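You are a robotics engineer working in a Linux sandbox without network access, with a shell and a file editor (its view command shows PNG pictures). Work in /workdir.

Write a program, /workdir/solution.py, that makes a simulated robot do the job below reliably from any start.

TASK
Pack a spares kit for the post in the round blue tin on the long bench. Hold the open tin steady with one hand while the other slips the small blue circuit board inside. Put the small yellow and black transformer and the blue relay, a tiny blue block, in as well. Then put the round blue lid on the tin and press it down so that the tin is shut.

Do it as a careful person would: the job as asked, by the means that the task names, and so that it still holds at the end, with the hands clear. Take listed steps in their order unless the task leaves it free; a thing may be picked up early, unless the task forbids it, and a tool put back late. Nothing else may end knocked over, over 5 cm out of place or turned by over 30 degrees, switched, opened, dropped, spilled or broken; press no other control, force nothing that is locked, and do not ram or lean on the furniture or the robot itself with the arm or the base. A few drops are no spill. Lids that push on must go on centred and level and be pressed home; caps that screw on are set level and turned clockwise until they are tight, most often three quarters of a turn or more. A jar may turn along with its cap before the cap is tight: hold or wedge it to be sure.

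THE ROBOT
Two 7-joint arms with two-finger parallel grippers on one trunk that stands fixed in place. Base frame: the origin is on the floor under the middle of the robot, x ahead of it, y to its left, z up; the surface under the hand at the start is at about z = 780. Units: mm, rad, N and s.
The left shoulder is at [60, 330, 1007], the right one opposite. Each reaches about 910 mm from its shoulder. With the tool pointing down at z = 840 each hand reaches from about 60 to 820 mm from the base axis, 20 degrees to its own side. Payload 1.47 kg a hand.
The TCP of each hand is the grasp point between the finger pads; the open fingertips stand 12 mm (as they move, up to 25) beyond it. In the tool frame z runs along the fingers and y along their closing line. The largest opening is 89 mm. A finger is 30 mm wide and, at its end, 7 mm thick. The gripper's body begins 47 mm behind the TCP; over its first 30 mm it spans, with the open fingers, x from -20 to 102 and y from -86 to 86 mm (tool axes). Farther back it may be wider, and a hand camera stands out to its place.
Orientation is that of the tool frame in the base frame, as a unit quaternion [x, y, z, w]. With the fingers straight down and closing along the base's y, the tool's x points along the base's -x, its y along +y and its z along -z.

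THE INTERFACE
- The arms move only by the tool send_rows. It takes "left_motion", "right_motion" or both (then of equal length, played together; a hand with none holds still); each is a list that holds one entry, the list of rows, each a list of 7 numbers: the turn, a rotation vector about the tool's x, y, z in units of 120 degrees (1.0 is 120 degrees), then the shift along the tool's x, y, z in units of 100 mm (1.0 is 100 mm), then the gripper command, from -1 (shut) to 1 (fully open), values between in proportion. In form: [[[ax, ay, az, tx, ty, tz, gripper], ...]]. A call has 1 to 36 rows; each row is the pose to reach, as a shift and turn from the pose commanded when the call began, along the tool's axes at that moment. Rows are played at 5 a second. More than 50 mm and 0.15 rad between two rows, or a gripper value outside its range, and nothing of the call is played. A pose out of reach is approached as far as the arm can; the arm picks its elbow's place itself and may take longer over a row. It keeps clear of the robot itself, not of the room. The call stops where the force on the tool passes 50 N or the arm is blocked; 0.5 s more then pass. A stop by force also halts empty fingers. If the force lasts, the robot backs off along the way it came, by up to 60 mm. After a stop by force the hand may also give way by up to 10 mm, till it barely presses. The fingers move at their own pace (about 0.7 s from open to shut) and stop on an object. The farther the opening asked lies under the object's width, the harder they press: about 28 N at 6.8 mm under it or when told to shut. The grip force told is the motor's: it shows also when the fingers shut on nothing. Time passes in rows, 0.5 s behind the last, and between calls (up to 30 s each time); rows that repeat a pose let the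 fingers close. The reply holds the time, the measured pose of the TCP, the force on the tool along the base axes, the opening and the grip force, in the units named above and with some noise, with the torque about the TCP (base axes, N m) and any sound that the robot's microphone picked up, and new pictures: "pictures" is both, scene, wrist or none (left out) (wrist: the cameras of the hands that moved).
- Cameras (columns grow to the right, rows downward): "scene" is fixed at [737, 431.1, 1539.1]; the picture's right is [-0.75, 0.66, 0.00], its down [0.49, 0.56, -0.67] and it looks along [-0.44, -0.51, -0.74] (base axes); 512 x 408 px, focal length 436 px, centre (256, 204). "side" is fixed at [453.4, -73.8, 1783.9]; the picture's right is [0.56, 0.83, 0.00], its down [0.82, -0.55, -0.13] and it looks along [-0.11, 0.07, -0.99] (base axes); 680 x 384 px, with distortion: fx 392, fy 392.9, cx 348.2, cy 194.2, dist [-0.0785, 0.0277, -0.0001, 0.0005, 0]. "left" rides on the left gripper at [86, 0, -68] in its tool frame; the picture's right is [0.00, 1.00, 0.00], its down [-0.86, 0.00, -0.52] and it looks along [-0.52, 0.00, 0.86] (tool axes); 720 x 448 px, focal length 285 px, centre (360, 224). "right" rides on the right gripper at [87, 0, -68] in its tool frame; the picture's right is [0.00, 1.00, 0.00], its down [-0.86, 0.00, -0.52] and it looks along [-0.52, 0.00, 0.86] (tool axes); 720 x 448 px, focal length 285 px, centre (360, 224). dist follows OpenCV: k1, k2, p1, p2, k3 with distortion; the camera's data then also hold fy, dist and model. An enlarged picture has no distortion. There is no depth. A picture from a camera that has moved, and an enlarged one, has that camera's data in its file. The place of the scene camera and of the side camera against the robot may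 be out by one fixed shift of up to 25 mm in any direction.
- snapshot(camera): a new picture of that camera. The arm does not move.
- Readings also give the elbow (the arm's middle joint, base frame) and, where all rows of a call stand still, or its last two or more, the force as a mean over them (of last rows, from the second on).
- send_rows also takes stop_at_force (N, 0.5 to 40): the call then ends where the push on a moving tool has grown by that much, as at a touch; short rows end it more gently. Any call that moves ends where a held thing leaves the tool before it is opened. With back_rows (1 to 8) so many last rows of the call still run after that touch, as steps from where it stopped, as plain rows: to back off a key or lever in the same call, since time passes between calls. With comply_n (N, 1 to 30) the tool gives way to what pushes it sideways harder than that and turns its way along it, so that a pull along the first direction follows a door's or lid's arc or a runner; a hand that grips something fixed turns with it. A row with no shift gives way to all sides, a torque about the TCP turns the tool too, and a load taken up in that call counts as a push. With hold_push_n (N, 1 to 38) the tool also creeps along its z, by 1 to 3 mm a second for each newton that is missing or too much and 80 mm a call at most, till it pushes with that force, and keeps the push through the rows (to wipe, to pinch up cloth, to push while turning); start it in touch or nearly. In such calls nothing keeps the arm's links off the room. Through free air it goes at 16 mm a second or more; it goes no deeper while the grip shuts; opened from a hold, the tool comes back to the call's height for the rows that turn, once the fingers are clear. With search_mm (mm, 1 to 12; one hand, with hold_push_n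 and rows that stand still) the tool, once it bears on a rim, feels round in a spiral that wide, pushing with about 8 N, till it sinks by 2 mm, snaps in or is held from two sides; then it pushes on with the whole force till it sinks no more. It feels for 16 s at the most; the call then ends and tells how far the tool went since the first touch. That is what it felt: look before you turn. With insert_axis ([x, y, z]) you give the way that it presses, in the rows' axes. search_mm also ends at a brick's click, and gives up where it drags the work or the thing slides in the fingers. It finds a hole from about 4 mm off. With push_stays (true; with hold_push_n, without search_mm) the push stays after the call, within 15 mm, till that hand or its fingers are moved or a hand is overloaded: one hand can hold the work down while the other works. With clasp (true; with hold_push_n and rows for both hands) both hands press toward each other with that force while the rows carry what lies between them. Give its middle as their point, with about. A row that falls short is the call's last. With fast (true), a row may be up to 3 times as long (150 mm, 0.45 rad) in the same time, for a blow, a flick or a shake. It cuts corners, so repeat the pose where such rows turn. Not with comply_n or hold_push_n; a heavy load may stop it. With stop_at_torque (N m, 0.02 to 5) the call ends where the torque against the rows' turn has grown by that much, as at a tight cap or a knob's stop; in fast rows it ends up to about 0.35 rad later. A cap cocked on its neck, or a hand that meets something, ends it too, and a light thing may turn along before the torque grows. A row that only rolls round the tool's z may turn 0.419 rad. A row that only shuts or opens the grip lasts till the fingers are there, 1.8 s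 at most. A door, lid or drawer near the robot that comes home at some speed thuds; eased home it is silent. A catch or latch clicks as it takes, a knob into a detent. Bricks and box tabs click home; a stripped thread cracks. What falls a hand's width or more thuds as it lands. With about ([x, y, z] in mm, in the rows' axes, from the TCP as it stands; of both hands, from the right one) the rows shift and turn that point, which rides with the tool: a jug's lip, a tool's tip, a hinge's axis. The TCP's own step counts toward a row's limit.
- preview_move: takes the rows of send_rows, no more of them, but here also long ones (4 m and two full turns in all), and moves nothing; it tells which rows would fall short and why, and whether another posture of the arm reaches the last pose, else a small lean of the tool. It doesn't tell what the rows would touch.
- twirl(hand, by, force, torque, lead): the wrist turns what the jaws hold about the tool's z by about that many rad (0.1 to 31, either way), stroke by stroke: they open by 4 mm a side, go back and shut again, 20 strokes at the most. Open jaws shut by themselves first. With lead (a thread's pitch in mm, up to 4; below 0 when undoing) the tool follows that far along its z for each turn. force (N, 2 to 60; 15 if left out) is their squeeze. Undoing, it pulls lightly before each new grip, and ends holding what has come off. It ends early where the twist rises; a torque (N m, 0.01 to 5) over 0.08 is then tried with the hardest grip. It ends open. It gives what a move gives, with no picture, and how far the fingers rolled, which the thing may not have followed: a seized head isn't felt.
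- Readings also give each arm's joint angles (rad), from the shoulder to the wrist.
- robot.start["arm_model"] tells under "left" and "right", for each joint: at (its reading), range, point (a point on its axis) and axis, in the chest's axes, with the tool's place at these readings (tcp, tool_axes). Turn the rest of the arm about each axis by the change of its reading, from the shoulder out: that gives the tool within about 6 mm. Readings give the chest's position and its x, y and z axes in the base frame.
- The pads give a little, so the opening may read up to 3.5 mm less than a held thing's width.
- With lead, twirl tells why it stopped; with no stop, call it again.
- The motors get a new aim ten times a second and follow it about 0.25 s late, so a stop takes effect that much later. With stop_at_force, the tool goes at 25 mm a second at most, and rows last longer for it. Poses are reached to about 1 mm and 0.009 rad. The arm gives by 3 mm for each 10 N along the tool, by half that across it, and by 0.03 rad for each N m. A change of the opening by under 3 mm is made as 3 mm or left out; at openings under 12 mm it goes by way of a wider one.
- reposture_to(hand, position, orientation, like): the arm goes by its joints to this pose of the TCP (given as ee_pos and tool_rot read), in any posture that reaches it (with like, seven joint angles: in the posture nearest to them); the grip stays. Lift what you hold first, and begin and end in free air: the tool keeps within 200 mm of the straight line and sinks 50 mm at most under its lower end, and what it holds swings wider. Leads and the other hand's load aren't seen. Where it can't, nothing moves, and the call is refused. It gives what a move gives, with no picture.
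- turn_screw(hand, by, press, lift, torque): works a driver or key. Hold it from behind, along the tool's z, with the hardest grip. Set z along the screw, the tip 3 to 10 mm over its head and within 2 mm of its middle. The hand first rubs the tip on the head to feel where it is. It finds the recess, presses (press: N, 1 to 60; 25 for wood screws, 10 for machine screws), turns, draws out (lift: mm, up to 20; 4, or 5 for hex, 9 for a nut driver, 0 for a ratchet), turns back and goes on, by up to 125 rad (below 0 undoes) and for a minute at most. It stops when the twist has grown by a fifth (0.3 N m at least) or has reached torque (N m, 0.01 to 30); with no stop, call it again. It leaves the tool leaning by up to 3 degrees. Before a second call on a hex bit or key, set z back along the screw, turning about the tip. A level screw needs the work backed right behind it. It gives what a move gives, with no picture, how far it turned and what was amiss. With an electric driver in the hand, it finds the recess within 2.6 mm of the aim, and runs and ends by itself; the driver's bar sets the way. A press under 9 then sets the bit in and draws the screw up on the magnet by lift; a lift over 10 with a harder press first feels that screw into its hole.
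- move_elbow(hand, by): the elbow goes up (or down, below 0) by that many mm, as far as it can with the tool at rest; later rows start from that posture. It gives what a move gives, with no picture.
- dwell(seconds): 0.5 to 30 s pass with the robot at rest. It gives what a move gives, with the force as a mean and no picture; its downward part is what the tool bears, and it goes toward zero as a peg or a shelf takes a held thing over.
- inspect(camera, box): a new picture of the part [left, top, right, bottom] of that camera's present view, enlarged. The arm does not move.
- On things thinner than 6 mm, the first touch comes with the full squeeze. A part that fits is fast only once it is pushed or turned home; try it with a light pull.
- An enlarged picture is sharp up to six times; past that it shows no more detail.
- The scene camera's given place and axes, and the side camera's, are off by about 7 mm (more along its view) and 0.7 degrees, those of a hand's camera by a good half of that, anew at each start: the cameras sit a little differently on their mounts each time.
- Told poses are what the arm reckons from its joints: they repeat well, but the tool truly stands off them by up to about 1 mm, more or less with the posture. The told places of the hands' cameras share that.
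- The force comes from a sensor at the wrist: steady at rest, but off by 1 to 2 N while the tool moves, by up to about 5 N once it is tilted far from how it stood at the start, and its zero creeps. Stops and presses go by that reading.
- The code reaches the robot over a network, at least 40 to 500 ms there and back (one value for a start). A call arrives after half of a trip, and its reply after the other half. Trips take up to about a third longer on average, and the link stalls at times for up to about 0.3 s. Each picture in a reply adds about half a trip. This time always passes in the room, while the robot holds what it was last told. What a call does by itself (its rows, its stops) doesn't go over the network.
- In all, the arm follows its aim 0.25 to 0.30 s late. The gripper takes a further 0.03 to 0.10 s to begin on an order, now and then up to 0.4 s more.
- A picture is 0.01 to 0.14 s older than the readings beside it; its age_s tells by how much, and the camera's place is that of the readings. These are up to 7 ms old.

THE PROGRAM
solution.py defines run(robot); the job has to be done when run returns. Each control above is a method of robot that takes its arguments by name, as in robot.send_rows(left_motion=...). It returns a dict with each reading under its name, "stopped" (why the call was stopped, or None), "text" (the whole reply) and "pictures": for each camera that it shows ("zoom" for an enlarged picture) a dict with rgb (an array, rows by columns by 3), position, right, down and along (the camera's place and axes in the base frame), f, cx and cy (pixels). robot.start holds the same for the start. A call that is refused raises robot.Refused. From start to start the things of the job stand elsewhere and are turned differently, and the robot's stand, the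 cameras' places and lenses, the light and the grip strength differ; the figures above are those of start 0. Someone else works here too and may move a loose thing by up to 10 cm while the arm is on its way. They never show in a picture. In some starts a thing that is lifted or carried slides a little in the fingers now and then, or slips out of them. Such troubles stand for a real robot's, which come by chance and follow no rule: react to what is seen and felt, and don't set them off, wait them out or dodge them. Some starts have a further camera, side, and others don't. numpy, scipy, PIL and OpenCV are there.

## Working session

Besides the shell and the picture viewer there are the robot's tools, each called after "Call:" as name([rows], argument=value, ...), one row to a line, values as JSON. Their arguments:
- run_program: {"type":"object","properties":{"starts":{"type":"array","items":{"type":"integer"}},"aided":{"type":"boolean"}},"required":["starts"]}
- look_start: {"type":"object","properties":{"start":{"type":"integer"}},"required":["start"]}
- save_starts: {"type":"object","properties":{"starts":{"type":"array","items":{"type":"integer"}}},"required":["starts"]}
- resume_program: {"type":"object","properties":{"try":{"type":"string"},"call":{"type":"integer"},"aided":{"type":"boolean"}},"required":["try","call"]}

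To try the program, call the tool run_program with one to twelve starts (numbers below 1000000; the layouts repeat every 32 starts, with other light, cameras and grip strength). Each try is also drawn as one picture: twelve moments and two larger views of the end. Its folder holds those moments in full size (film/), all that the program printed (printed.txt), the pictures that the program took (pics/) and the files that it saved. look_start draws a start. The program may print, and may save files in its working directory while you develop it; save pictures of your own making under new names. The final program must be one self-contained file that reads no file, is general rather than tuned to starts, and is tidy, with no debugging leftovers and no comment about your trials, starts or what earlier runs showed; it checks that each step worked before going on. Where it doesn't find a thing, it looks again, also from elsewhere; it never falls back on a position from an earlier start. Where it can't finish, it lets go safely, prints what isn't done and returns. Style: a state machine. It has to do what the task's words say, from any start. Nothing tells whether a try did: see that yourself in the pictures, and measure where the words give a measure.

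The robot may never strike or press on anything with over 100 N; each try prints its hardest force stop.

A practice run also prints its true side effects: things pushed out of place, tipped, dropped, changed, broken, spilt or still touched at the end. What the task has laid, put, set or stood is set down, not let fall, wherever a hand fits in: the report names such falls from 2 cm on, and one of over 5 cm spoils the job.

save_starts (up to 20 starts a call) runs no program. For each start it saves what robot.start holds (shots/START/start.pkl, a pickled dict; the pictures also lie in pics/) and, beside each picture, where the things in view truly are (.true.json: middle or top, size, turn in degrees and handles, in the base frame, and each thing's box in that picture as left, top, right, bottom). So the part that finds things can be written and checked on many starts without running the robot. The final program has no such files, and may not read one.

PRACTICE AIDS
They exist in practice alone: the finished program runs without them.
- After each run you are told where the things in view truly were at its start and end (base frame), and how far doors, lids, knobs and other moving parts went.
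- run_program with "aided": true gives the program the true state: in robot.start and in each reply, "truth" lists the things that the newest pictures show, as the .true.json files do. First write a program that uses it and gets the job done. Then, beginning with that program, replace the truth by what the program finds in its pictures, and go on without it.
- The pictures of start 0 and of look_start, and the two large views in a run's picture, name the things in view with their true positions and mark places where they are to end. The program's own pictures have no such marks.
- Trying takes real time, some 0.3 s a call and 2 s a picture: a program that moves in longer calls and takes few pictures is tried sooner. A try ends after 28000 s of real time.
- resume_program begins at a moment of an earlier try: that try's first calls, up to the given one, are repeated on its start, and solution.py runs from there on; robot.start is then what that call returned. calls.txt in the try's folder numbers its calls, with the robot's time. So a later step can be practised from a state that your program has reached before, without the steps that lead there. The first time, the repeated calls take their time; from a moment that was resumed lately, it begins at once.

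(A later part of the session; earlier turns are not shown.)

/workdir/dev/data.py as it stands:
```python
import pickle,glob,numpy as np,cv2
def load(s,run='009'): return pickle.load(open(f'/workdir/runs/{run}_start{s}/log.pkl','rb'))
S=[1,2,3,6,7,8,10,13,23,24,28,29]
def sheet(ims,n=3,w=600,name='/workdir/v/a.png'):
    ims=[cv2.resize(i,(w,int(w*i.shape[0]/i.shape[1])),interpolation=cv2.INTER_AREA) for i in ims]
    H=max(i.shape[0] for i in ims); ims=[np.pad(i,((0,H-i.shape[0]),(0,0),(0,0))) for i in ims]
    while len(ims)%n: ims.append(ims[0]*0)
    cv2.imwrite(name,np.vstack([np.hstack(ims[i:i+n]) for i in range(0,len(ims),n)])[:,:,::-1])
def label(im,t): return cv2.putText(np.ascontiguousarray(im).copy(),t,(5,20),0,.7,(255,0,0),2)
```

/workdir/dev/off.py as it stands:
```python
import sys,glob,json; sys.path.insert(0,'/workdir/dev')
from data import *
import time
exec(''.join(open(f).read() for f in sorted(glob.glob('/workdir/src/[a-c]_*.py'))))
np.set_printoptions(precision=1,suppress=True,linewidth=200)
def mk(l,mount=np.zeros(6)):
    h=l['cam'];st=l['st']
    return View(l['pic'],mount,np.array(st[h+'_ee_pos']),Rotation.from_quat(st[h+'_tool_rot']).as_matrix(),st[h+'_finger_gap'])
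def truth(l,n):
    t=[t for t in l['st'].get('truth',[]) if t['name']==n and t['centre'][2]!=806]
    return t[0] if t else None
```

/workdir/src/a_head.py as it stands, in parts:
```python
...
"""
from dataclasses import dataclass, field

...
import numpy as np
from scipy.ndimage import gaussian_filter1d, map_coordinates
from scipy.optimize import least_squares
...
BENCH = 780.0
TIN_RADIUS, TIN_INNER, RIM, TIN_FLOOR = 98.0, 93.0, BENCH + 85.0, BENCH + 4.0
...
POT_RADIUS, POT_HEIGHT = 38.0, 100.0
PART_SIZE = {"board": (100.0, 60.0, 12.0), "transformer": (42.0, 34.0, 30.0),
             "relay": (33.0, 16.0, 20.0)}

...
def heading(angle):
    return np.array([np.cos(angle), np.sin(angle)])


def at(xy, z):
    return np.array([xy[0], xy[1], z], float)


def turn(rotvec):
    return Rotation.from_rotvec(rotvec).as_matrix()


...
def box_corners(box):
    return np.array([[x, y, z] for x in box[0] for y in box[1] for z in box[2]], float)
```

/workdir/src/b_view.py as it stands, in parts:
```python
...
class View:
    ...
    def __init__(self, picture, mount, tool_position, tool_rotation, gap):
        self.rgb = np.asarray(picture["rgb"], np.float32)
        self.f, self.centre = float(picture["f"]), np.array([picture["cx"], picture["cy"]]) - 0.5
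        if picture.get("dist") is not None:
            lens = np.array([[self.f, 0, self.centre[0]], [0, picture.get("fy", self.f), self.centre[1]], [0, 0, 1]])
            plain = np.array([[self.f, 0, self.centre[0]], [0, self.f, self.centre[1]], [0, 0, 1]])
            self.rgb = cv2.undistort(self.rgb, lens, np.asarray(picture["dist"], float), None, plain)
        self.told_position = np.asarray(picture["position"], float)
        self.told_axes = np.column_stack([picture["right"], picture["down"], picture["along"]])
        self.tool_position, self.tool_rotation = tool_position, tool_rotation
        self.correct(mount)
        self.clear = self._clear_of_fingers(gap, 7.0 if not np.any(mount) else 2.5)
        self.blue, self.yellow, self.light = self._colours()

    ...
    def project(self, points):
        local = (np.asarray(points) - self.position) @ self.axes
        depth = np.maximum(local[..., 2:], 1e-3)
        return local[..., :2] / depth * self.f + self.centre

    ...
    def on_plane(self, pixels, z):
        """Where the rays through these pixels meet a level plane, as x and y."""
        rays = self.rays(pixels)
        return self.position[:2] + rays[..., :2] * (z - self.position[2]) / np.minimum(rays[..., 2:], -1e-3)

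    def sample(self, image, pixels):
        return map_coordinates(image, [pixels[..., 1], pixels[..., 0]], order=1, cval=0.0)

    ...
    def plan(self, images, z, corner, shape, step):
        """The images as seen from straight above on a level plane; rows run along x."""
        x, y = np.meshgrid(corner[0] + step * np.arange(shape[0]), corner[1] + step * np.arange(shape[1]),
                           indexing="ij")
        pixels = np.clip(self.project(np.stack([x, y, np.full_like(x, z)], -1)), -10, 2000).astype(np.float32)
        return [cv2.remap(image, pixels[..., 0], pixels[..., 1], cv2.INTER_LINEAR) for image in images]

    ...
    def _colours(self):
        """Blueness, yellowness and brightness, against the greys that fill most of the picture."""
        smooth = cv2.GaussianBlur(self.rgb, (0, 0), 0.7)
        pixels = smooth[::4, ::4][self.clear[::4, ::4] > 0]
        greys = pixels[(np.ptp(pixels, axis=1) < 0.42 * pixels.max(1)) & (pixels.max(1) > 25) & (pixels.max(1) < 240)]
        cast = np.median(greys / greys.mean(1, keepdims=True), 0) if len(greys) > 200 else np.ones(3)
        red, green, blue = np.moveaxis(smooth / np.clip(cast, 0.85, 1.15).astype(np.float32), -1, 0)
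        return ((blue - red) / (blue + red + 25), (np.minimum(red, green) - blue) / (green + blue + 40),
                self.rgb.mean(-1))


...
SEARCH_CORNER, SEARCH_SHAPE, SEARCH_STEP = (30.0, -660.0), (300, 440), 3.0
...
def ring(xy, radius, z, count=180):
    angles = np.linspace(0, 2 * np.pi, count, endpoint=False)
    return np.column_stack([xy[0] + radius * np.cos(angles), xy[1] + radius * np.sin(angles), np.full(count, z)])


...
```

View /workdir/v/a.png

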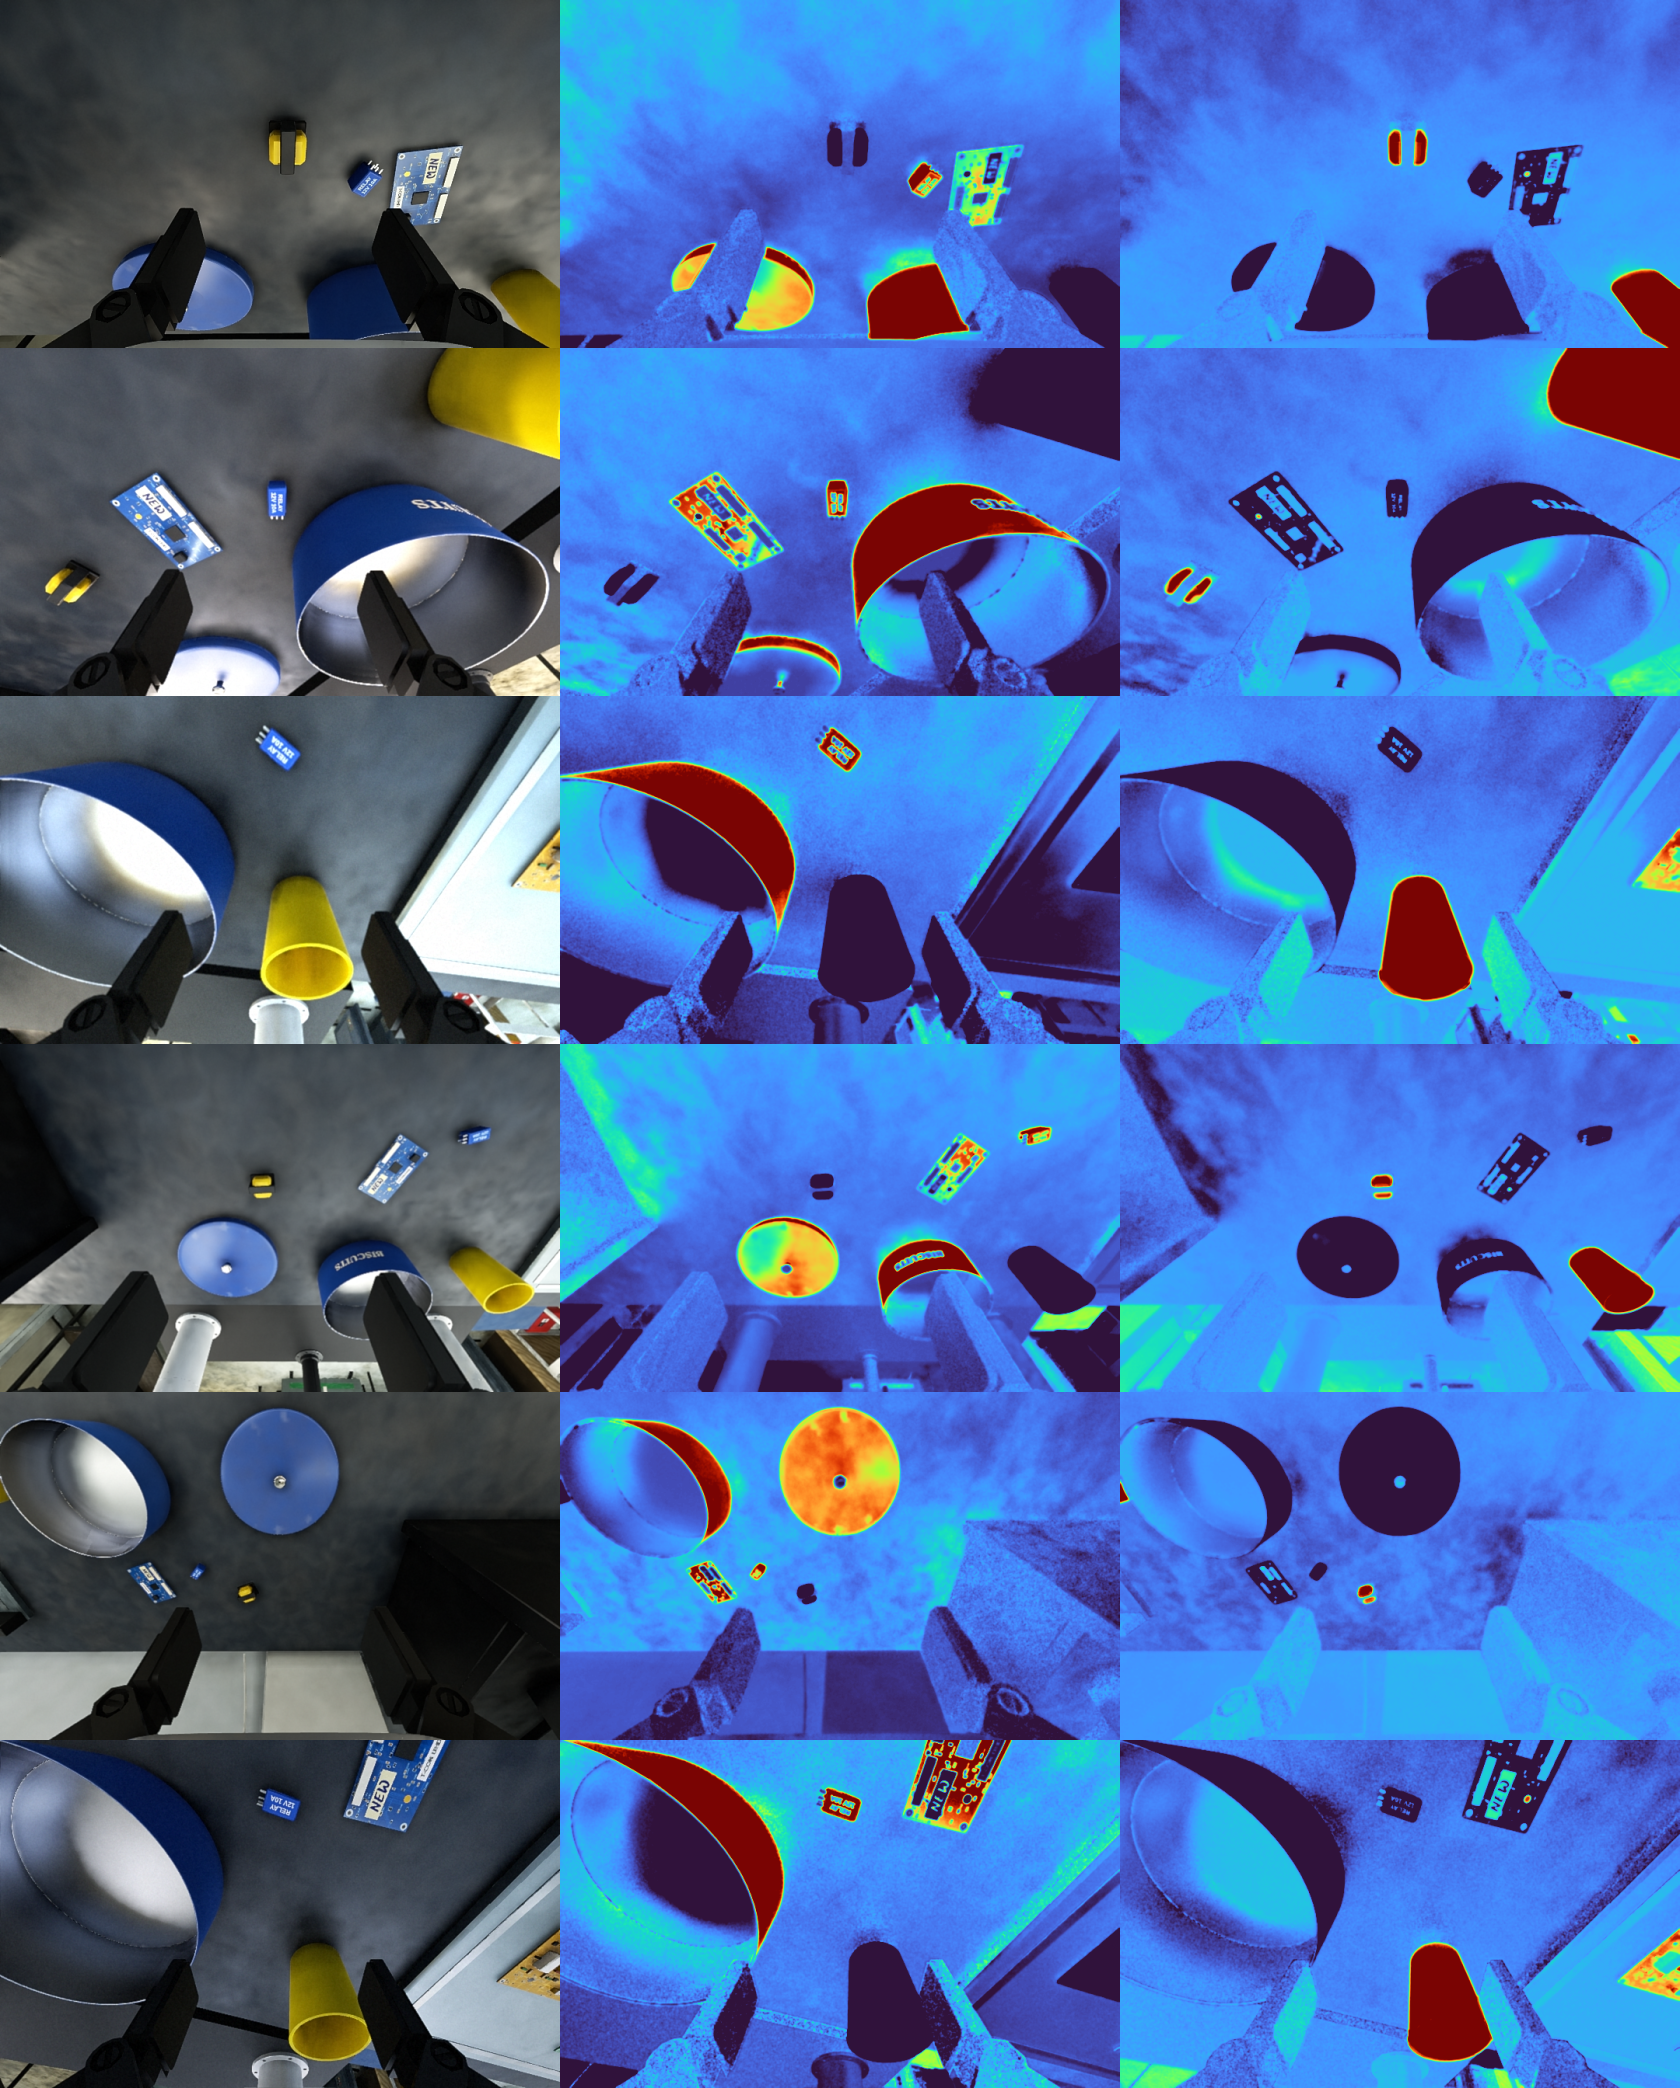

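```bash
cd /workdir; python - <<'E'
import re
p='src/b_view.py'; s=open(p).read()
s=s.replace("self.blue, self.yellow, self.light = self._colours()","self.blue, self.vivid_blue, self.yellow, self.light = self._colours()")
s=s.replace('''        """Blueness, yellowness and brightness, against the greys that fill most of the picture."""''','''        """Blueness (also with shadows played down), yellowness and brightness, against the bench's grey."""''')
s=s.replace('''        return ((blue - red) / (blue + red + 25), (np.minimum(red, green) - blue) / (green + blue + 40),
                self.rgb.mean(-1))''','''        return ((blue - red) / (blue + red + 25), (blue - red) / (blue + red + 250),
                (np.minimum(red, green) - blue) / (green + blue + 40), self.rgb.mean(-1))''')
open(p,'w').write(s)
E
cat > src/c_parts.py <<'E'


def solid(x, y, z, bevel=0.0):
    """Corner points of a box with these ranges, its edges cut back by the bevel."""
    corners = box_corners((x, y, z))
    inward = np.sign(corners.mean(0) - corners) * bevel
    return np.concatenate([corners + inward * (1 - axis) for axis in np.eye(3)])


# Each part as convex solids about its middle, and whether a solid has the part's colour.
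PART_SOLIDS = {
    "board": [(solid((-50, 50), (-30, 30), (-1.5, 0)), True)],
    "transformer": [(solid((-16, 16), (-16.5, -2), (-9, 12), 3.5), True), (solid((-21, 21), (-5.5, 5.5), (-12, 15)), False),
                    (solid((-16, 16), (2, 16.5), (-9, 12), 3.5), True)],
    "relay": [(solid((-14, 14), (-8, 8), (-10, 10)), True)]}
UPRIGHT, ON_SIDE, ON_END = np.eye(3), turn([np.pi / 2, 0, 0]), turn([0, np.pi / 2, 0])


@dataclass
class Part:
    name: str
    xy: np.ndarray
    yaw: float
    base: float                 # height of what it lies on
    rest: np.ndarray            # which of its sides it lies on
    match: float = 0.0          # how well its outline fits the picture, up to 1
    seen: float = 0.0           # the share of it that was in plain view

    @property
    def size(self):
        return np.abs(self.rest @ PART_SIZE[self.name])

    @property
    def centre(self):
        return at(self.xy, self.base + self.size[2] / 2)

    def solids(self):
        axes = turn([0, 0, self.yaw]) @ self.rest
        return [(self.centre + corners @ axes.T, coloured) for corners, coloured in PART_SOLIDS[self.name]]


def paint(image, pixels, value):
    hull = cv2.convexHull(np.round(np.clip(pixels, -4000, 4000) * 16).astype(np.int32))
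    cv2.fillConvexPoly(image, hull, value, cv2.LINE_8, 4)


def drum(xy, radius, low, high):
    return np.concatenate([ring(xy, radius, low, 48), ring(xy, radius, high, 48)])


def colour_evidence(view, name, known):
    """From 1 where a pixel has the part's colour to -1 where it hasn't, and 0 where that isn't known."""
    if name == "transformer":
        return np.clip((view.yellow - 0.24) / 0.08, -1, 1) * known
    evidence = np.clip((view.vivid_blue - 0.085) / 0.025, -1, 1)
    bridged = cv2.morphologyEx(((evidence > 0) & (known > 0)).astype(np.uint8), cv2.MORPH_CLOSE, np.ones((3, 3)))
    return np.where(binary_fill_holes(bridged), np.maximum(evidence, 0.8), evidence).astype(np.float32) * known


def fit_part(view, evidence, known, part):
    """Slide and turn a part's outline over the colour evidence, near where `part` lies."""
    reach = np.hypot(*part.size[:2]) / 2
    step, z = max(0.8, reach / 45), part.centre[2]
    rim, slack = round(4 / step), round(0.45 * reach / step)
    cells = 2 * round((reach + part.size[2] * 0.7) / step + rim) + 1

    def best_shift(trial, slack):
        corner = trial.xy - step * (cells // 2)
        inside = np.zeros((2 * cells, 2 * cells), np.uint8)
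        for corners, coloured in sorted(trial.solids(), key=lambda s: -np.linalg.norm(s[0].mean(0) - view.position)):
            flat = view.on_plane(view.project(corners), z)
            paint(inside, ((flat - corner) * 2 / step + 0.5)[:, ::-1], 255 * coloured)
        inside = cv2.resize(inside, (cells, cells), interpolation=cv2.INTER_AREA).astype(np.float32) / 255
        around = cv2.dilate(inside, cv2.getStructuringElement(cv2.MORPH_ELLIPSE, (2 * rim + 1,) * 2)) - inside
        inside, around = inside / max(inside.sum(), 1), around / max(around.sum(), 1)
        patch, plain = view.plan([evidence, known], z, corner - step * slack, (cells + 2 * slack,) * 2, step)
        scores = cv2.matchTemplate(patch, (inside - around) / 2, cv2.TM_CCORR)
        row, column = np.unravel_index(np.argmax(scores), scores.shape)
        return replace(trial, xy=trial.xy + step * (np.array([row, column]) - slack), match=float(scores[row, column]),
                       seen=float(np.sum(inside * plain[row:row + cells, column:column + cells])))

    for turns, shift in ((np.arange(0, 180, 15), slack), (np.arange(-10, 11, 5), 4), (np.arange(-3, 4, 1.5), 2)):
        part = max((best_shift(replace(part, yaw=part.yaw + angle), shift) for angle in np.radians(turns)),
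                   key=lambda trial: trial.match)
    return part


def colour_patches(view, evidence, z):
    """Middles and areas, on a level plane, of the patches of a colour within the arms' reach."""
    step = 1.5
    shape = tuple(round(n * SEARCH_STEP / step) for n in SEARCH_SHAPE)
    mask = (view.plan([evidence], z, SEARCH_CORNER, shape, step)[0] > 0).astype(np.uint8)
    return mask, step


def find_part(view, name, known, base=BENCH, rests=(UPRIGHT,)):
    """The best match for a part lying at this height, where `known` marks the pixels that count."""
    evidence = colour_evidence(view, name, known)
    length, width, height = PART_SIZE[name]
    step = 1.5
    shape = [round(cells * SEARCH_STEP / step) for cells in SEARCH_SHAPE]
    mask = view.plan([evidence], base + height / 2, SEARCH_CORNER, shape, step)[0] > 0
    bridge = np.ones((11, 11) if name == "transformer" else (1, 1))
    _, _, stats, middles = cv2.connectedComponentsWithStats(cv2.morphologyEx(mask.astype(np.uint8), cv2.MORPH_CLOSE, bridge))
    shares = stats[1:, cv2.CC_STAT_AREA] * step ** 2 / (length * width)
    seeds = [np.array(SEARCH_CORNER) + step * middles[1 + index, ::-1] for index in np.argsort(np.abs(np.log(shares)))[:5]
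             if 0.2 < shares[index] < 4.0]
    fits = [fit_part(view, evidence, known, Part(name, seed, 0.0, base, rest)) for seed in seeds for rest in rests]
    return max(fits, key=lambda part: part.match, default=None)
E
sed -i 's/from dataclasses import dataclass, field/from dataclasses import dataclass, field, replace/; s/import gaussian_filter1d, map_coordinates/import binary_fill_holes, gaussian_filter1d, map_coordinates/; s/"relay": (33.0, 16.0, 20.0)/"relay": (28.0, 16.0, 20.0)/' src/a_head.py
cat > dev/t3.py <<'E'
from off import *
import sys
M=pickle.load(open('mounts.pkl','rb'))
N={'board':'timing board','transformer':'transformer','relay':'relay'}
R=[]
for s in S:
    T={}
    for i,l in enumerate(load(s)):
        for t in l['st']['truth']:
            if t['centre'][2]!=806: T[t['name']]=t
        if len(T)<6: continue
        v=mk(l,M[s,l['cam']])
        known=v.clear.copy()
        paint(known,v.project(drum(T['biscuit tin']['centre'],101,BENCH,RIM+2)),0)
        paint(known,v.project(drum(T['lid']['centre'],104,BENCH,BENCH+16)),0)
        for n in N:
            t=T[N[n]]; y=np.radians(t['yaw']); c=np.array(t['centre'][:2])-(2.5*heading(y) if n=='relay' else 0)
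            tp=Part(n,c,y,BENCH,UPRIGHT)
            pts=np.concatenate([x for x,_ in tp.solids()]); vis=float(np.mean(v.sample(known,v.project(pts))>.9))
            t0=time.time(); p=find_part(v,n,known); dt=time.time()-t0
            R.append(dict(s=s,i=i,tag=l['tag'],n=n,vis=vis,dt=dt,p=p and (p.xy,p.yaw,p.match,p.seen),c=c,y=y,cam=v.position))
            if n=='board' and p and p.match>.5:
                paint(known,v.project(p.solids()[0][0]+np.sign(p.solids()[0][0]-p.centre)*[1,1,0]),0)
pickle.dump(R,open('t3.pkl','wb'))
E
cat > dev/t3r.py <<'E'
import pickle,numpy as np
np.set_printoptions(precision=2,suppress=True,linewidth=200)
R=pickle.load(open('/workdir/dev/t3.pkl','rb'))
for n in('board','transformer','relay'):
    r=[x for x in R if x['n']==n]
    for x in r:
        x['e']=np.linalg.norm(x['p'][0]-x['c']) if x['p'] else 999
        x['ey']=np.degrees((x['p'][1]-x['y']+np.pi/2)%np.pi-np.pi/2) if x['p'] else 999
        x['m']=x['p'][2] if x['p'] else 0
        x['d']=np.linalg.norm(x['cam'][:2]-x['c'])/(x['cam'][2]-780)
    print('==',n,'dt',np.mean([x['dt'] for x in r]))
    for name,sel in(('own hover',lambda x:x['tag'].startswith('hover') and x['tag'].endswith(n)),('own nadir',lambda x:x['tag'].startswith('nadir') and x['tag'].endswith(n)),('AB',lambda x:x['tag'] in'AB' and x['vis']>.99),('all',lambda x:x['vis']>.99 and x['d']<1.5)):
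        q=[x for x in r if sel(x)]
        P=lambda k,p:np.percentile([abs(x[k]) for x in q],p)
        print(name,len(q),'err',P('e',[50,90,100]),'yaw',P('ey',[50,90,100]),'match',P('m',[0,5,50]))
    print('false',sorted([(round(x['m'],2),x['s'],x['tag'],np.round(x['p'][0]).tolist()) for x in r if x['p'] and x['e']>15])[::-1][:6])
    print('weak',sorted([(round(x['m'],2),x['s'],x['tag'],round(float(x['e']),1),round(float(x['d']),1)) for x in r if x['vis']>.99 and x['d']<1.5])[:8])
E
cd dev; time python t3.py; python t3r.py
```

```text
== board dt 0.04858299191035922
own hover 12 err [1.65 5.65 6.47] yaw [0.5 1.  2. ] match [0.45 0.53 0.66]
own nadir 12 err [3.54 6.46 7.1 ] yaw [0.75 1.45 2.  ] match [0.48 0.54 0.61]
AB 35 err [  5.09  10.46 539.92] yaw [ 1.  12.7 88. ] match [0.39 0.42 0.64]
all 91 err [  4.41   9.14 539.92] yaw [ 1.  3. 88.] match [0.28 0.4  0.64]
false [(0.58, 13, 'cal3', [187.0, -421.0]), (0.56, 1, 'cal3', [169.0, -425.0]), (0.54, 3, 'B', [143.0, -453.0]), (0.52, 28, 'cal1', [150.0, -461.0]), (0.51, 10, 'cal1', [160.0, -441.0]), (0.51, 6, 'cal3', [144.0, -500.0])]
weak [(0.28, 1, 'hover transformer', 1.1, 0.7), (0.29, 7, 'hover relay', 41.5, 0.5), (0.34, 10, 'hover transformer', 2.3, 0.9), (0.39, 29, 'B', 422.8, 1.1), (0.4, 13, 'start', 11.0, 1.3), (0.41, 13, 'A', 11.0, 1.1), (0.43, 13, 'B', 475.9, 0.8), (0.44, 29, 'start', 7.2, 1.0)]
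== transformer dt 0.05428584511317904
own hover 12 err [1.41 2.28 2.59] yaw [0.5  1.95 2.  ] match [0.8  0.81 0.82]
own nadir 12 err [1.25 2.67 2.76] yaw [0.5  1.45 2.  ] match [0.71 0.72 0.75]
AB 42 err [1.52 2.8  9.06] yaw [1. 3. 6.] match [0.54 0.62 0.77]
all 120 err [1.47 3.16 9.06] yaw [ 1.  4. 10.] match [0.54 0.62 0.78]
false [(0.46, 24, 'hover relay', [543.0, -636.0]), (0.44, 13, 'cal1', [539.0, -542.0]), (0.44, 1, 'hover relay', [560.0, -607.0]), (0.42, 3, 'hover timing board', [521.0, 142.0]), (0.4, 24, 'cal2', [596.0, -650.0]), (0.39, 13, 'nadir timing board', [561.0, -478.0])]
weak [(0.54, 10, 'A', 9.1, 1.0), (0.56, 6, 'start', 4.6, 0.7), (0.57, 29, 'start', 1.2, 0.8), (0.6, 23, 'start', 2.1, 0.9), (0.61, 2, 'start', 4.4, 0.9), (0.61, 6, 'A', 1.2, 0.8), (0.62, 23, 'A', 0.7, 0.8), (0.62, 28, 'start', 5.3, 0.9)]
== relay dt 0.04290712636614603
own hover 12 err [1.12 2.93 3.32] yaw [1.25 2.   3.  ] match [0.73 0.74 0.79]
own nadir 12 err [1.16 2.13 2.38] yaw [0.5  1.45 2.  ] match [0.78 0.81 0.84]
AB 44 err [2.   3.42 6.64] yaw [ 2.   7.5 11. ] match [0.64 0.67 0.79]
all 144 err [1.76 3.39 7.04] yaw [ 1.75  7.5  11.  ] match [0.64 0.69 0.83]
false [(0.6, 24, 'B', [634.0, -115.0]), (0.55, 13, 'cal0', [585.0, -221.0]), (0.48, 3, 'cal1', [498.0, -85.0]), (0.46, 7, 'cal1', [583.0, -54.0]), (0.45, 28, 'cal2', [608.0, -67.0]), (0.45, 13, 'cal3', [249.0, -360.0])]
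weak [(0.64, 3, 'A', 2.1, 0.7), (0.66, 8, 'A', 0.6, 0.8), (0.67, 13, 'A', 1.5, 0.9), (0.67, 13, 'hover transformer', 1.8, 1.5), (0.68, 3, 'start', 2.4, 1.0), (0.68, 8, 'start', 0.2, 1.0), (0.68, 13, 'A', 0.5, 0.6), (0.69, 3, 'start', 1.2, 0.8)]
real	0m40.287s
user	0m38.751s
sys	0m2.914s
```

```bash
cd /workdir/dev; cat > t4.py <<'E'
from off import *
M=pickle.load(open('mounts.pkl','rb'))
R=pickle.load(open('t3.pkl','rb'))
import sys
n=sys.argv[1]
r=sorted([x for x in R if x['n']==n and x['vis']>.99 and np.linalg.norm(x['cam'][:2]-x['c'])/(x['cam'][2]-780)<1.5],key=lambda x:x['p'][2] if x['p'] and np.linalg.norm(x['p'][0]-x['c'])<15 else 0)[:12]
ims=[]
for x in r:
    l=load(x['s'])[x['i']]; v=mk(l,M[x['s'],l['cam']])
    g=lambda a:cv2.applyColorMap(np.clip(a*255,0,255).astype(np.uint8),cv2.COLORMAP_TURBO)[:,:,::-1].copy()
    a,b,c=v.plan([l['pic']['rgb'],g((v.vivid_blue+.05)/.25),g(colour_evidence(v,n,v.clear)/2+.5)],786,x['c']-80,(200,200),.8)
    ims+=[label(a,f"{x['s']} {x['tag']}"),b,label(c,'%.2f'%x['p'][2])]
sheet(ims,9,200)
E
python t4.py board
```

```text
(no output)
```

View /workdir/v/a.png

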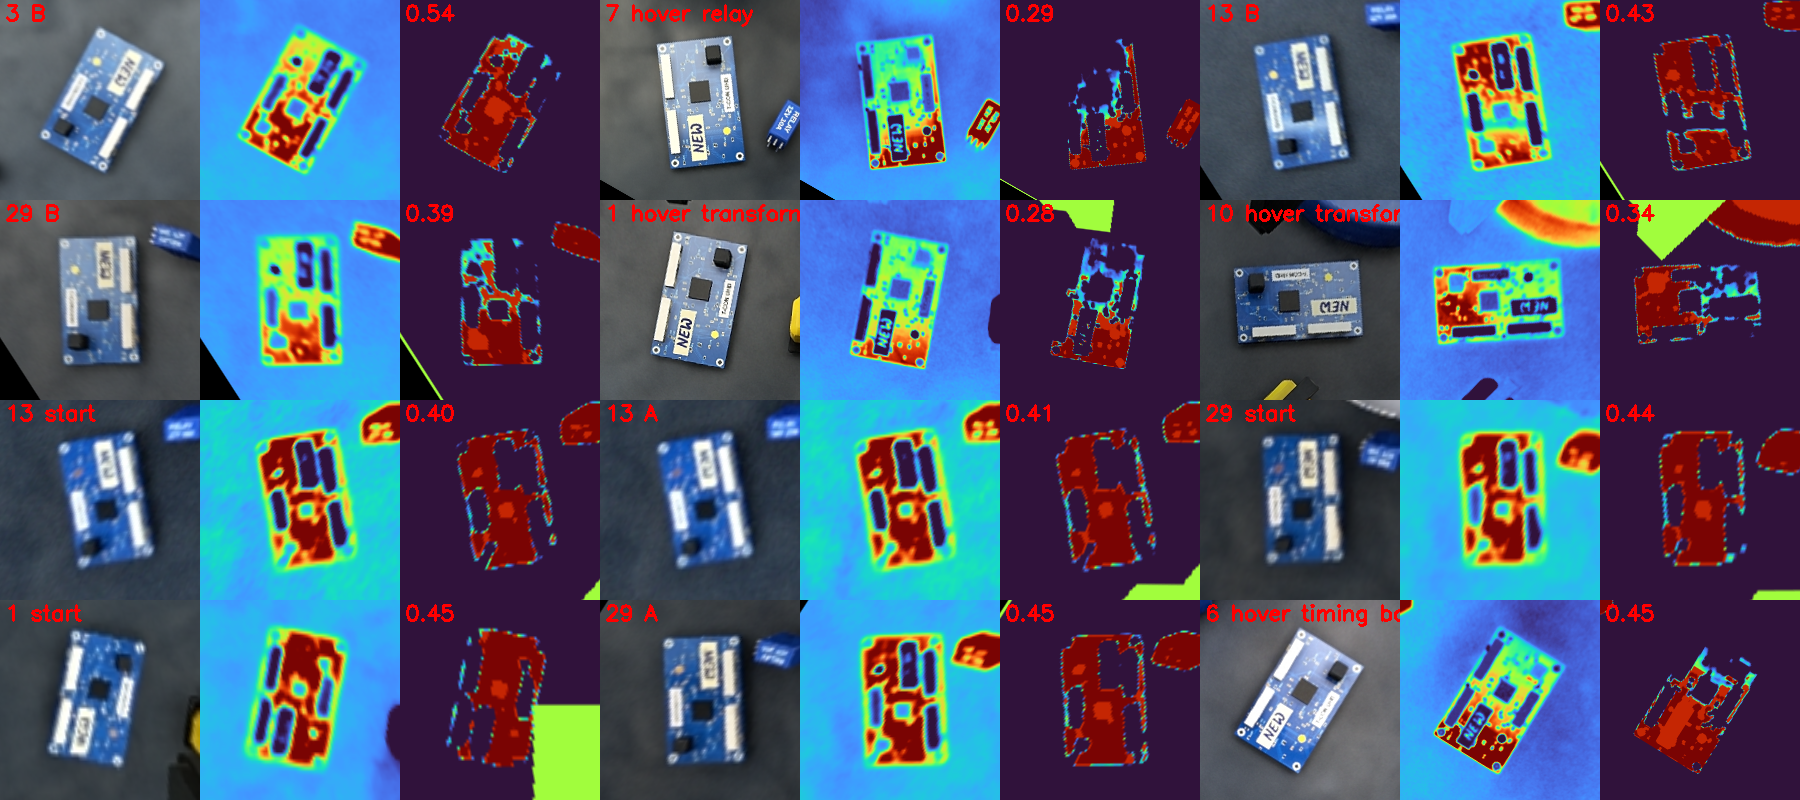

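```bash
cd /workdir/dev; cat > t5.py <<'E'
from off import *
M=pickle.load(open('mounts.pkl','rb'))
ims=[]
for s in S[:6]:
    for l in load(s):
        if l['tag']=='hover timing board':
            v=mk(l,M[s,l['cam']]); t=truth(l,'timing board'); y=np.radians(t['yaw'])
            a,b=np.meshgrid(np.arange(-60,60,.2),np.arange(40,-40,-.2))
            P=np.stack([t['centre'][0]+a*np.cos(y)-b*np.sin(y),t['centre'][1]+a*np.sin(y)+b*np.cos(y),a*0+785],-1)
            px=v.project(P).astype(np.float32)
            im=cv2.remap(l['pic']['rgb'],px[...,0],px[...,1],cv2.INTER_CUBIC)
            for k in range(-60,61,10): cv2.line(im,(300+k*5,0),(300+k*5,400),(255,0,0) if k%50==0 else (0,255,0),1)
            for k in range(-40,41,10): cv2.line(im,(0,200+k*5),(600,200+k*5),(255,0,0) if k%30==0 else (0,255,0),1)
            ims.append(im)
sheet(ims,3,600)
E
python t5.py
```

```text
(no output)
```

View /workdir/v/a.png

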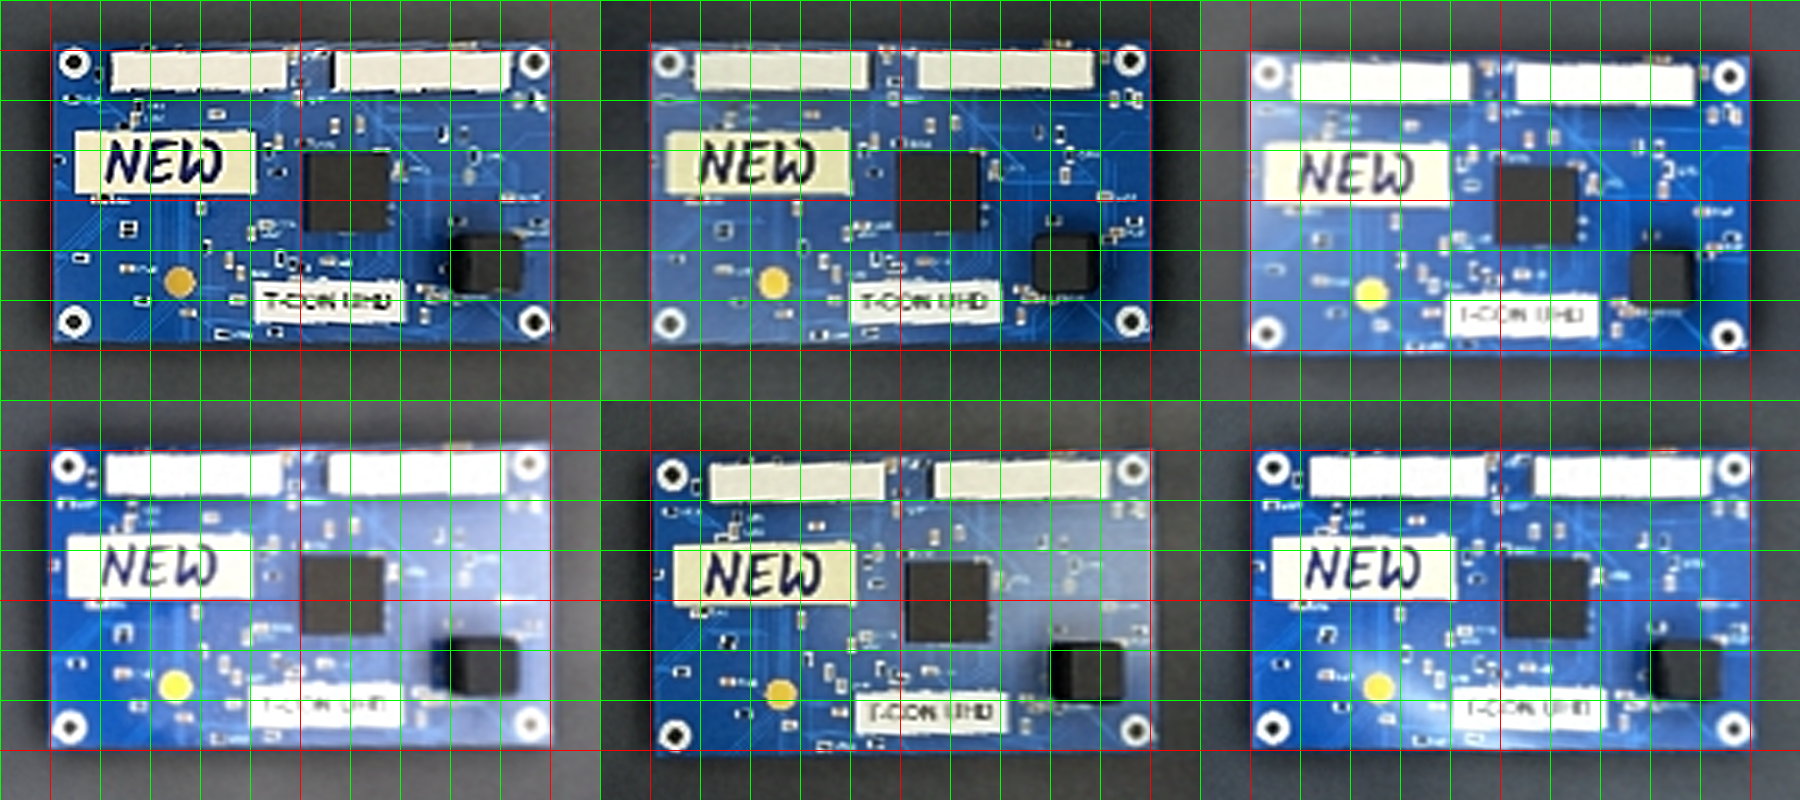

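```bash
cd /workdir; cat > src/c_parts.py <<'E'


def solid(x, y, z, bevel=0.0):
    """Corner points of a box with these ranges, its edges cut back by the bevel."""
    corners = box_corners((x, y, z))
    inward = np.sign(corners.mean(0) - corners) * bevel
    return np.concatenate([corners + inward * (1 - axis) for axis in np.eye(3)]) if bevel else corners


# Each part as convex solids about its middle, with whether a solid has the part's colour,
# and the axis along which these solids lie behind one another.
BOARD_FITTINGS = [((-39, -5), (21, 28)), ((5, 39), (21, 28)), ((-46, -10), (0, 12)), ((0, 16), (-8, 8)),
                  ((-10, 20), (-26, -18)), ((28, 40), (-20, -8))]
PART_MODEL = {
    "board": ([(solid((-50, 50), (-30, 30), (-2, -1)), True)]
              + [(solid(x, y, (-1, 1)), False) for x, y in BOARD_FITTINGS], 2),
    "transformer": ([(solid((-16, 16), (-16.5, -2), (-9, 12), 3.5), True),
                     (solid((-21, 21), (-5.5, 5.5), (-12, 15)), False),
                     (solid((-16, 16), (2, 16.5), (-9, 12), 3.5), True)], 1),
    "relay": ([(solid((-14, 14), (-8, 8), (-10, 10)), True)], 2)}
UPRIGHT, ON_SIDE, ON_END, ON_BACK = np.eye(3), turn([np.pi / 2, 0, 0]), turn([0, np.pi / 2, 0]), turn([np.pi, 0, 0])
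TOPPLED = {"board": (ON_BACK,), "transformer": (ON_SIDE, ON_END, ON_BACK), "relay": (ON_SIDE, ON_END)}


@dataclass
class Part:
    name: str
    xy: np.ndarray
    yaw: float
    base: float                 # height of what it lies on
    rest: np.ndarray            # which of its sides it lies on
    match: float = 0.0          # how well its outline fits the picture, up to 1
    seen: float = 0.0           # the share of it that was in plain view

    @property
    def size(self):
        return np.abs(self.rest @ PART_SIZE[self.name])

    @property
    def centre(self):
        return at(self.xy, self.base + self.size[2] / 2)

    def corners(self, margin=0.0):
        half = self.size / 2 + margin
        return self.centre + box_corners(np.column_stack([-half, half])) @ turn([0, 0, self.yaw]).T

    def solids_from(self, eye):
        """Its solids in the base frame, the hindmost first."""
        axes = turn([0, 0, self.yaw]) @ self.rest
        solids, stack = PART_MODEL[self.name]
        level = (eye - self.centre) @ axes[:, stack]
        return [(self.centre + corners @ axes.T, coloured)
                for corners, coloured in sorted(solids, key=lambda s: -abs(s[0][:, stack].mean() - level))]


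def paint(image, pixels, value):
    hull = cv2.convexHull(np.round(np.clip(pixels, -4000, 4000) * 16).astype(np.int32))
    cv2.fillConvexPoly(image, hull, value, cv2.LINE_8, 4)


def drum(xy, radius, low, high):
    return np.concatenate([ring(xy, radius, low, 48), ring(xy, radius, high, 48)])


def round_kernel(radius):
    return cv2.getStructuringElement(cv2.MORPH_ELLIPSE, (2 * radius + 1,) * 2)


def part_colour(view, name):
    """The part's colour as a picture, and by how much it has to stand out from its surroundings."""
    return {"board": (view.vivid_blue, 0.04), "transformer": (view.yellow, 0.24), "relay": (view.vivid_blue, 0.075)}[name]


def fit_part(view, known, part):
    """Slide and turn a part's outline over its colour near where `part` lies; `known` marks the pixels that count."""
    colour, contrast = part_colour(view, part.name)
    reach, z = np.hypot(*part.size[:2]) / 2, part.centre[2]
    step = max(0.7, reach / 45)
    rim, slack = round(4 / step), round(0.5 * reach / step)
    half = round((reach + part.size[2] * 0.7) / step) + rim
    cells, border = 2 * half + 1, slack + 6
    patch, plain = view.plan([colour, known], z, part.xy - step * (half + border), (cells + 2 * border,) * 2, step)
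    plain = (plain > 0.99).astype(np.float32)
    if plain.sum() < 100:
        return part
    patch = cv2.morphologyEx(patch, cv2.MORPH_CLOSE, round_kernel(round(1.6 / step)))
    evidence = np.clip((patch - np.median(patch[plain > 0]) - contrast) * 2.5 / contrast, -1, 1) * plain

    def best_shift(trial, slack):
        inside = np.zeros((2 * cells, 2 * cells), np.uint8)
        for corners, coloured in trial.solids_from(view.position):
            flat = view.on_plane(view.project(corners), z) - trial.xy
            paint(inside, (2 * (flat / step + half) + 0.5)[:, ::-1], 255 * coloured)
        inside = cv2.resize(inside, (cells, cells), interpolation=cv2.INTER_AREA).astype(np.float32) / 255
        around = cv2.dilate(inside, round_kernel(rim)) - inside
        inside, around = inside / max(inside.sum(), 1), around / max(around.sum(), 1)
        first = np.round((trial.xy - part.xy) / step).astype(int) + border - slack
        window = tuple(slice(start, start + cells + 2 * slack) for start in first)
        scores = cv2.matchTemplate(evidence[window], (inside - around) / 2, cv2.TM_CCORR)
        row, column = np.unravel_index(np.argmax(scores), scores.shape)
        return replace(trial, xy=trial.xy + step * (np.array([row, column]) - slack), match=float(scores[row, column]),
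                       seen=float(np.sum(inside * plain[window][row:row + cells, column:column + cells])))

    best = part
    for turns, shift in ((np.arange(0, 360 if part.name == "board" else 180, 12), slack),
                         (np.arange(-8, 9, 4), 4), (np.arange(-3, 4, 1.5), 2)):
        best = max((best_shift(replace(best, yaw=best.yaw + angle), shift) for angle in np.radians(turns)),
                   key=lambda trial: trial.match)
    return best


def colour_patches(view, mask, z, bridge):
    """Middles and areas of a mask's patches on a level plane, with gaps of `bridge` closed."""
    step = SEARCH_STEP / 2
    plan = view.plan([mask.astype(np.float32)], z, SEARCH_CORNER, [2 * cells for cells in SEARCH_SHAPE], step)[0]
    plan = cv2.morphologyEx((plan > 0.5).astype(np.uint8), cv2.MORPH_CLOSE, round_kernel(round(bridge / 2 / step)))
    _, _, stats, middles = cv2.connectedComponentsWithStats(plan)
    return np.array(SEARCH_CORNER) + step * middles[1:, ::-1], stats[1:, cv2.CC_STAT_AREA] * step ** 2


def find_part(view, name, known, base=BENCH, rests=(UPRIGHT,)):
    """The best match for a part lying at this height, among the patches of its colour and about its size."""
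    colour, contrast = part_colour(view, name)
    length, width, height = PART_SIZE[name]
    middles, areas = colour_patches(view, (colour > max(contrast, 0.075)) & (known > 0), base + height / 2,
                                    {"board": 8, "transformer": 16, "relay": 3}[name])
    misfit = np.abs(np.log(areas / (length * width)))
    fits = [fit_part(view, known, Part(name, middles[index], 0.0, base, rest))
            for index in np.argsort(misfit)[:5] if misfit[index] < 1.6 for rest in rests]
    return max(fits, key=lambda part: part.match, default=None)
E
sed -i 's/import binary_fill_holes, gaussian/import gaussian/' src/a_head.py
cd dev; sed -i "s/pts=np.concatenate(\[x for x,_ in tp.solids()\])/pts=tp.corners()/; s/paint(known,v.project(p.solids().*/paint(known,v.project(p.corners(1.0)),0)/" t3.py; time python t3.py; python t3r.py
```

```text
== board dt 0.06812419020940387
own hover 12 err [1.41 1.75 2.09] yaw [0.5 0.5 0.5] match [0.71 0.71 0.75]
own nadir 12 err [1.43 2.06 2.3 ] yaw [0.5 1.  1.5] match [0.63 0.64 0.69]
AB 35 err [1.87 4.1  5.45] yaw [0.5 2.  4.5] match [0.42 0.47 0.58]
all 87 err [1.72 3.99 5.97] yaw [0.5 2.7 5.5] match [0.42 0.45 0.62]
false [(0.34, 8, 'start', [679.0, 45.0]), (0.3, 1, 'cal3', [191.0, -388.0]), (0.29, 23, 'cal3', [260.0, -372.0]), (0.29, 6, 'cal3', [188.0, -466.0]), (0.29, 3, 'cal3', [134.0, -414.0]), (0.28, 28, 'cal1', [167.0, -426.0])]
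weak [(0.42, 8, 'A', 3.7, 0.9), (0.43, 13, 'A', 2.3, 1.1), (0.43, 13, 'start', 2.1, 1.3), (0.44, 6, 'start', 2.8, 0.8), (0.44, 8, 'cal0', 1.5, 1.1), (0.47, 10, 'start', 1.4, 0.9), (0.48, 1, 'start', 4.1, 0.9), (0.48, 6, 'A', 1.8, 0.6)]
== transformer dt 0.06454512808057997
own hover 12 err [1.51 2.51 2.84] yaw [1.25 2.   2.5 ] match [0.79 0.8  0.82]
own nadir 12 err [1.3  2.54 2.96] yaw [0.5 1.  1. ] match [0.71 0.72 0.76]
AB 39 err [1.29 2.79 4.46] yaw [1.  3.6 5.5] match [0.54 0.62 0.79]
all 110 err [1.3  3.11 5.73] yaw [1.5 4.  9. ] match [0.54 0.62 0.78]
false [(0.46, 3, 'cal2', [485.0, -600.0]), (0.43, 10, 'cal2', [584.0, -536.0]), (0.43, 7, 'cal1', [540.0, -527.0]), (0.42, 3, 'hover timing board', [521.0, 142.0]), (0.41, 7, 'cal2', [638.0, -489.0]), (0.4, 1, 'hover relay', [559.0, -608.0])]
weak [(0.54, 10, 'A', 1.3, 1.0), (0.56, 6, 'start', 5.0, 0.7), (0.56, 29, 'start', 1.3, 0.8), (0.6, 23, 'start', 2.0, 0.9), (0.61, 6, 'A', 0.1, 0.8), (0.62, 23, 'A', 0.9, 0.8), (0.62, 28, 'start', 5.6, 0.9), (0.63, 2, 'start', 4.6, 0.9)]
== relay dt 0.04090520597639538
own hover 12 err [1.09 1.96 3.2 ] yaw [1.  2.4 3. ] match [0.65 0.68 0.78]
own nadir 12 err [1.31 2.16 2.33] yaw [1.  2.4 3. ] match [0.61 0.69 0.83]
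AB 44 err [1.99 3.65 6.73] yaw [2.25 6.5  8.5 ] match [0.71 0.73 0.82]
all 143 err [1.68 3.4  7.06] yaw [ 1.5  6.5 11. ] match [0.61 0.73 0.83]
false [(0.5, 13, 'cal0', [586.0, -220.0]), (0.46, 3, 'cal1', [499.0, -83.0]), (0.45, 7, 'cal1', [583.0, -54.0]), (0.45, 2, 'cal2', [595.0, -161.0]), (0.44, 28, 'cal2', [612.0, -62.0]), (0.43, 8, 'cal3', [643.0, 58.0])]
weak [(0.61, 10, 'nadir relay', 2.1, 0.1), (0.65, 10, 'hover relay', 0.7, 0.4), (0.7, 13, 'hover relay', 1.0, 0.5), (0.71, 3, 'A', 1.6, 0.7), (0.71, 13, 'cal1', 2.4, 0.6), (0.72, 10, 'B', 0.6, 0.5), (0.73, 3, 'A', 1.7, 1.1), (0.73, 3, 'start', 1.4, 1.0)]
real	0m47.968s
user	0m45.955s
sys	0m3.398s
```

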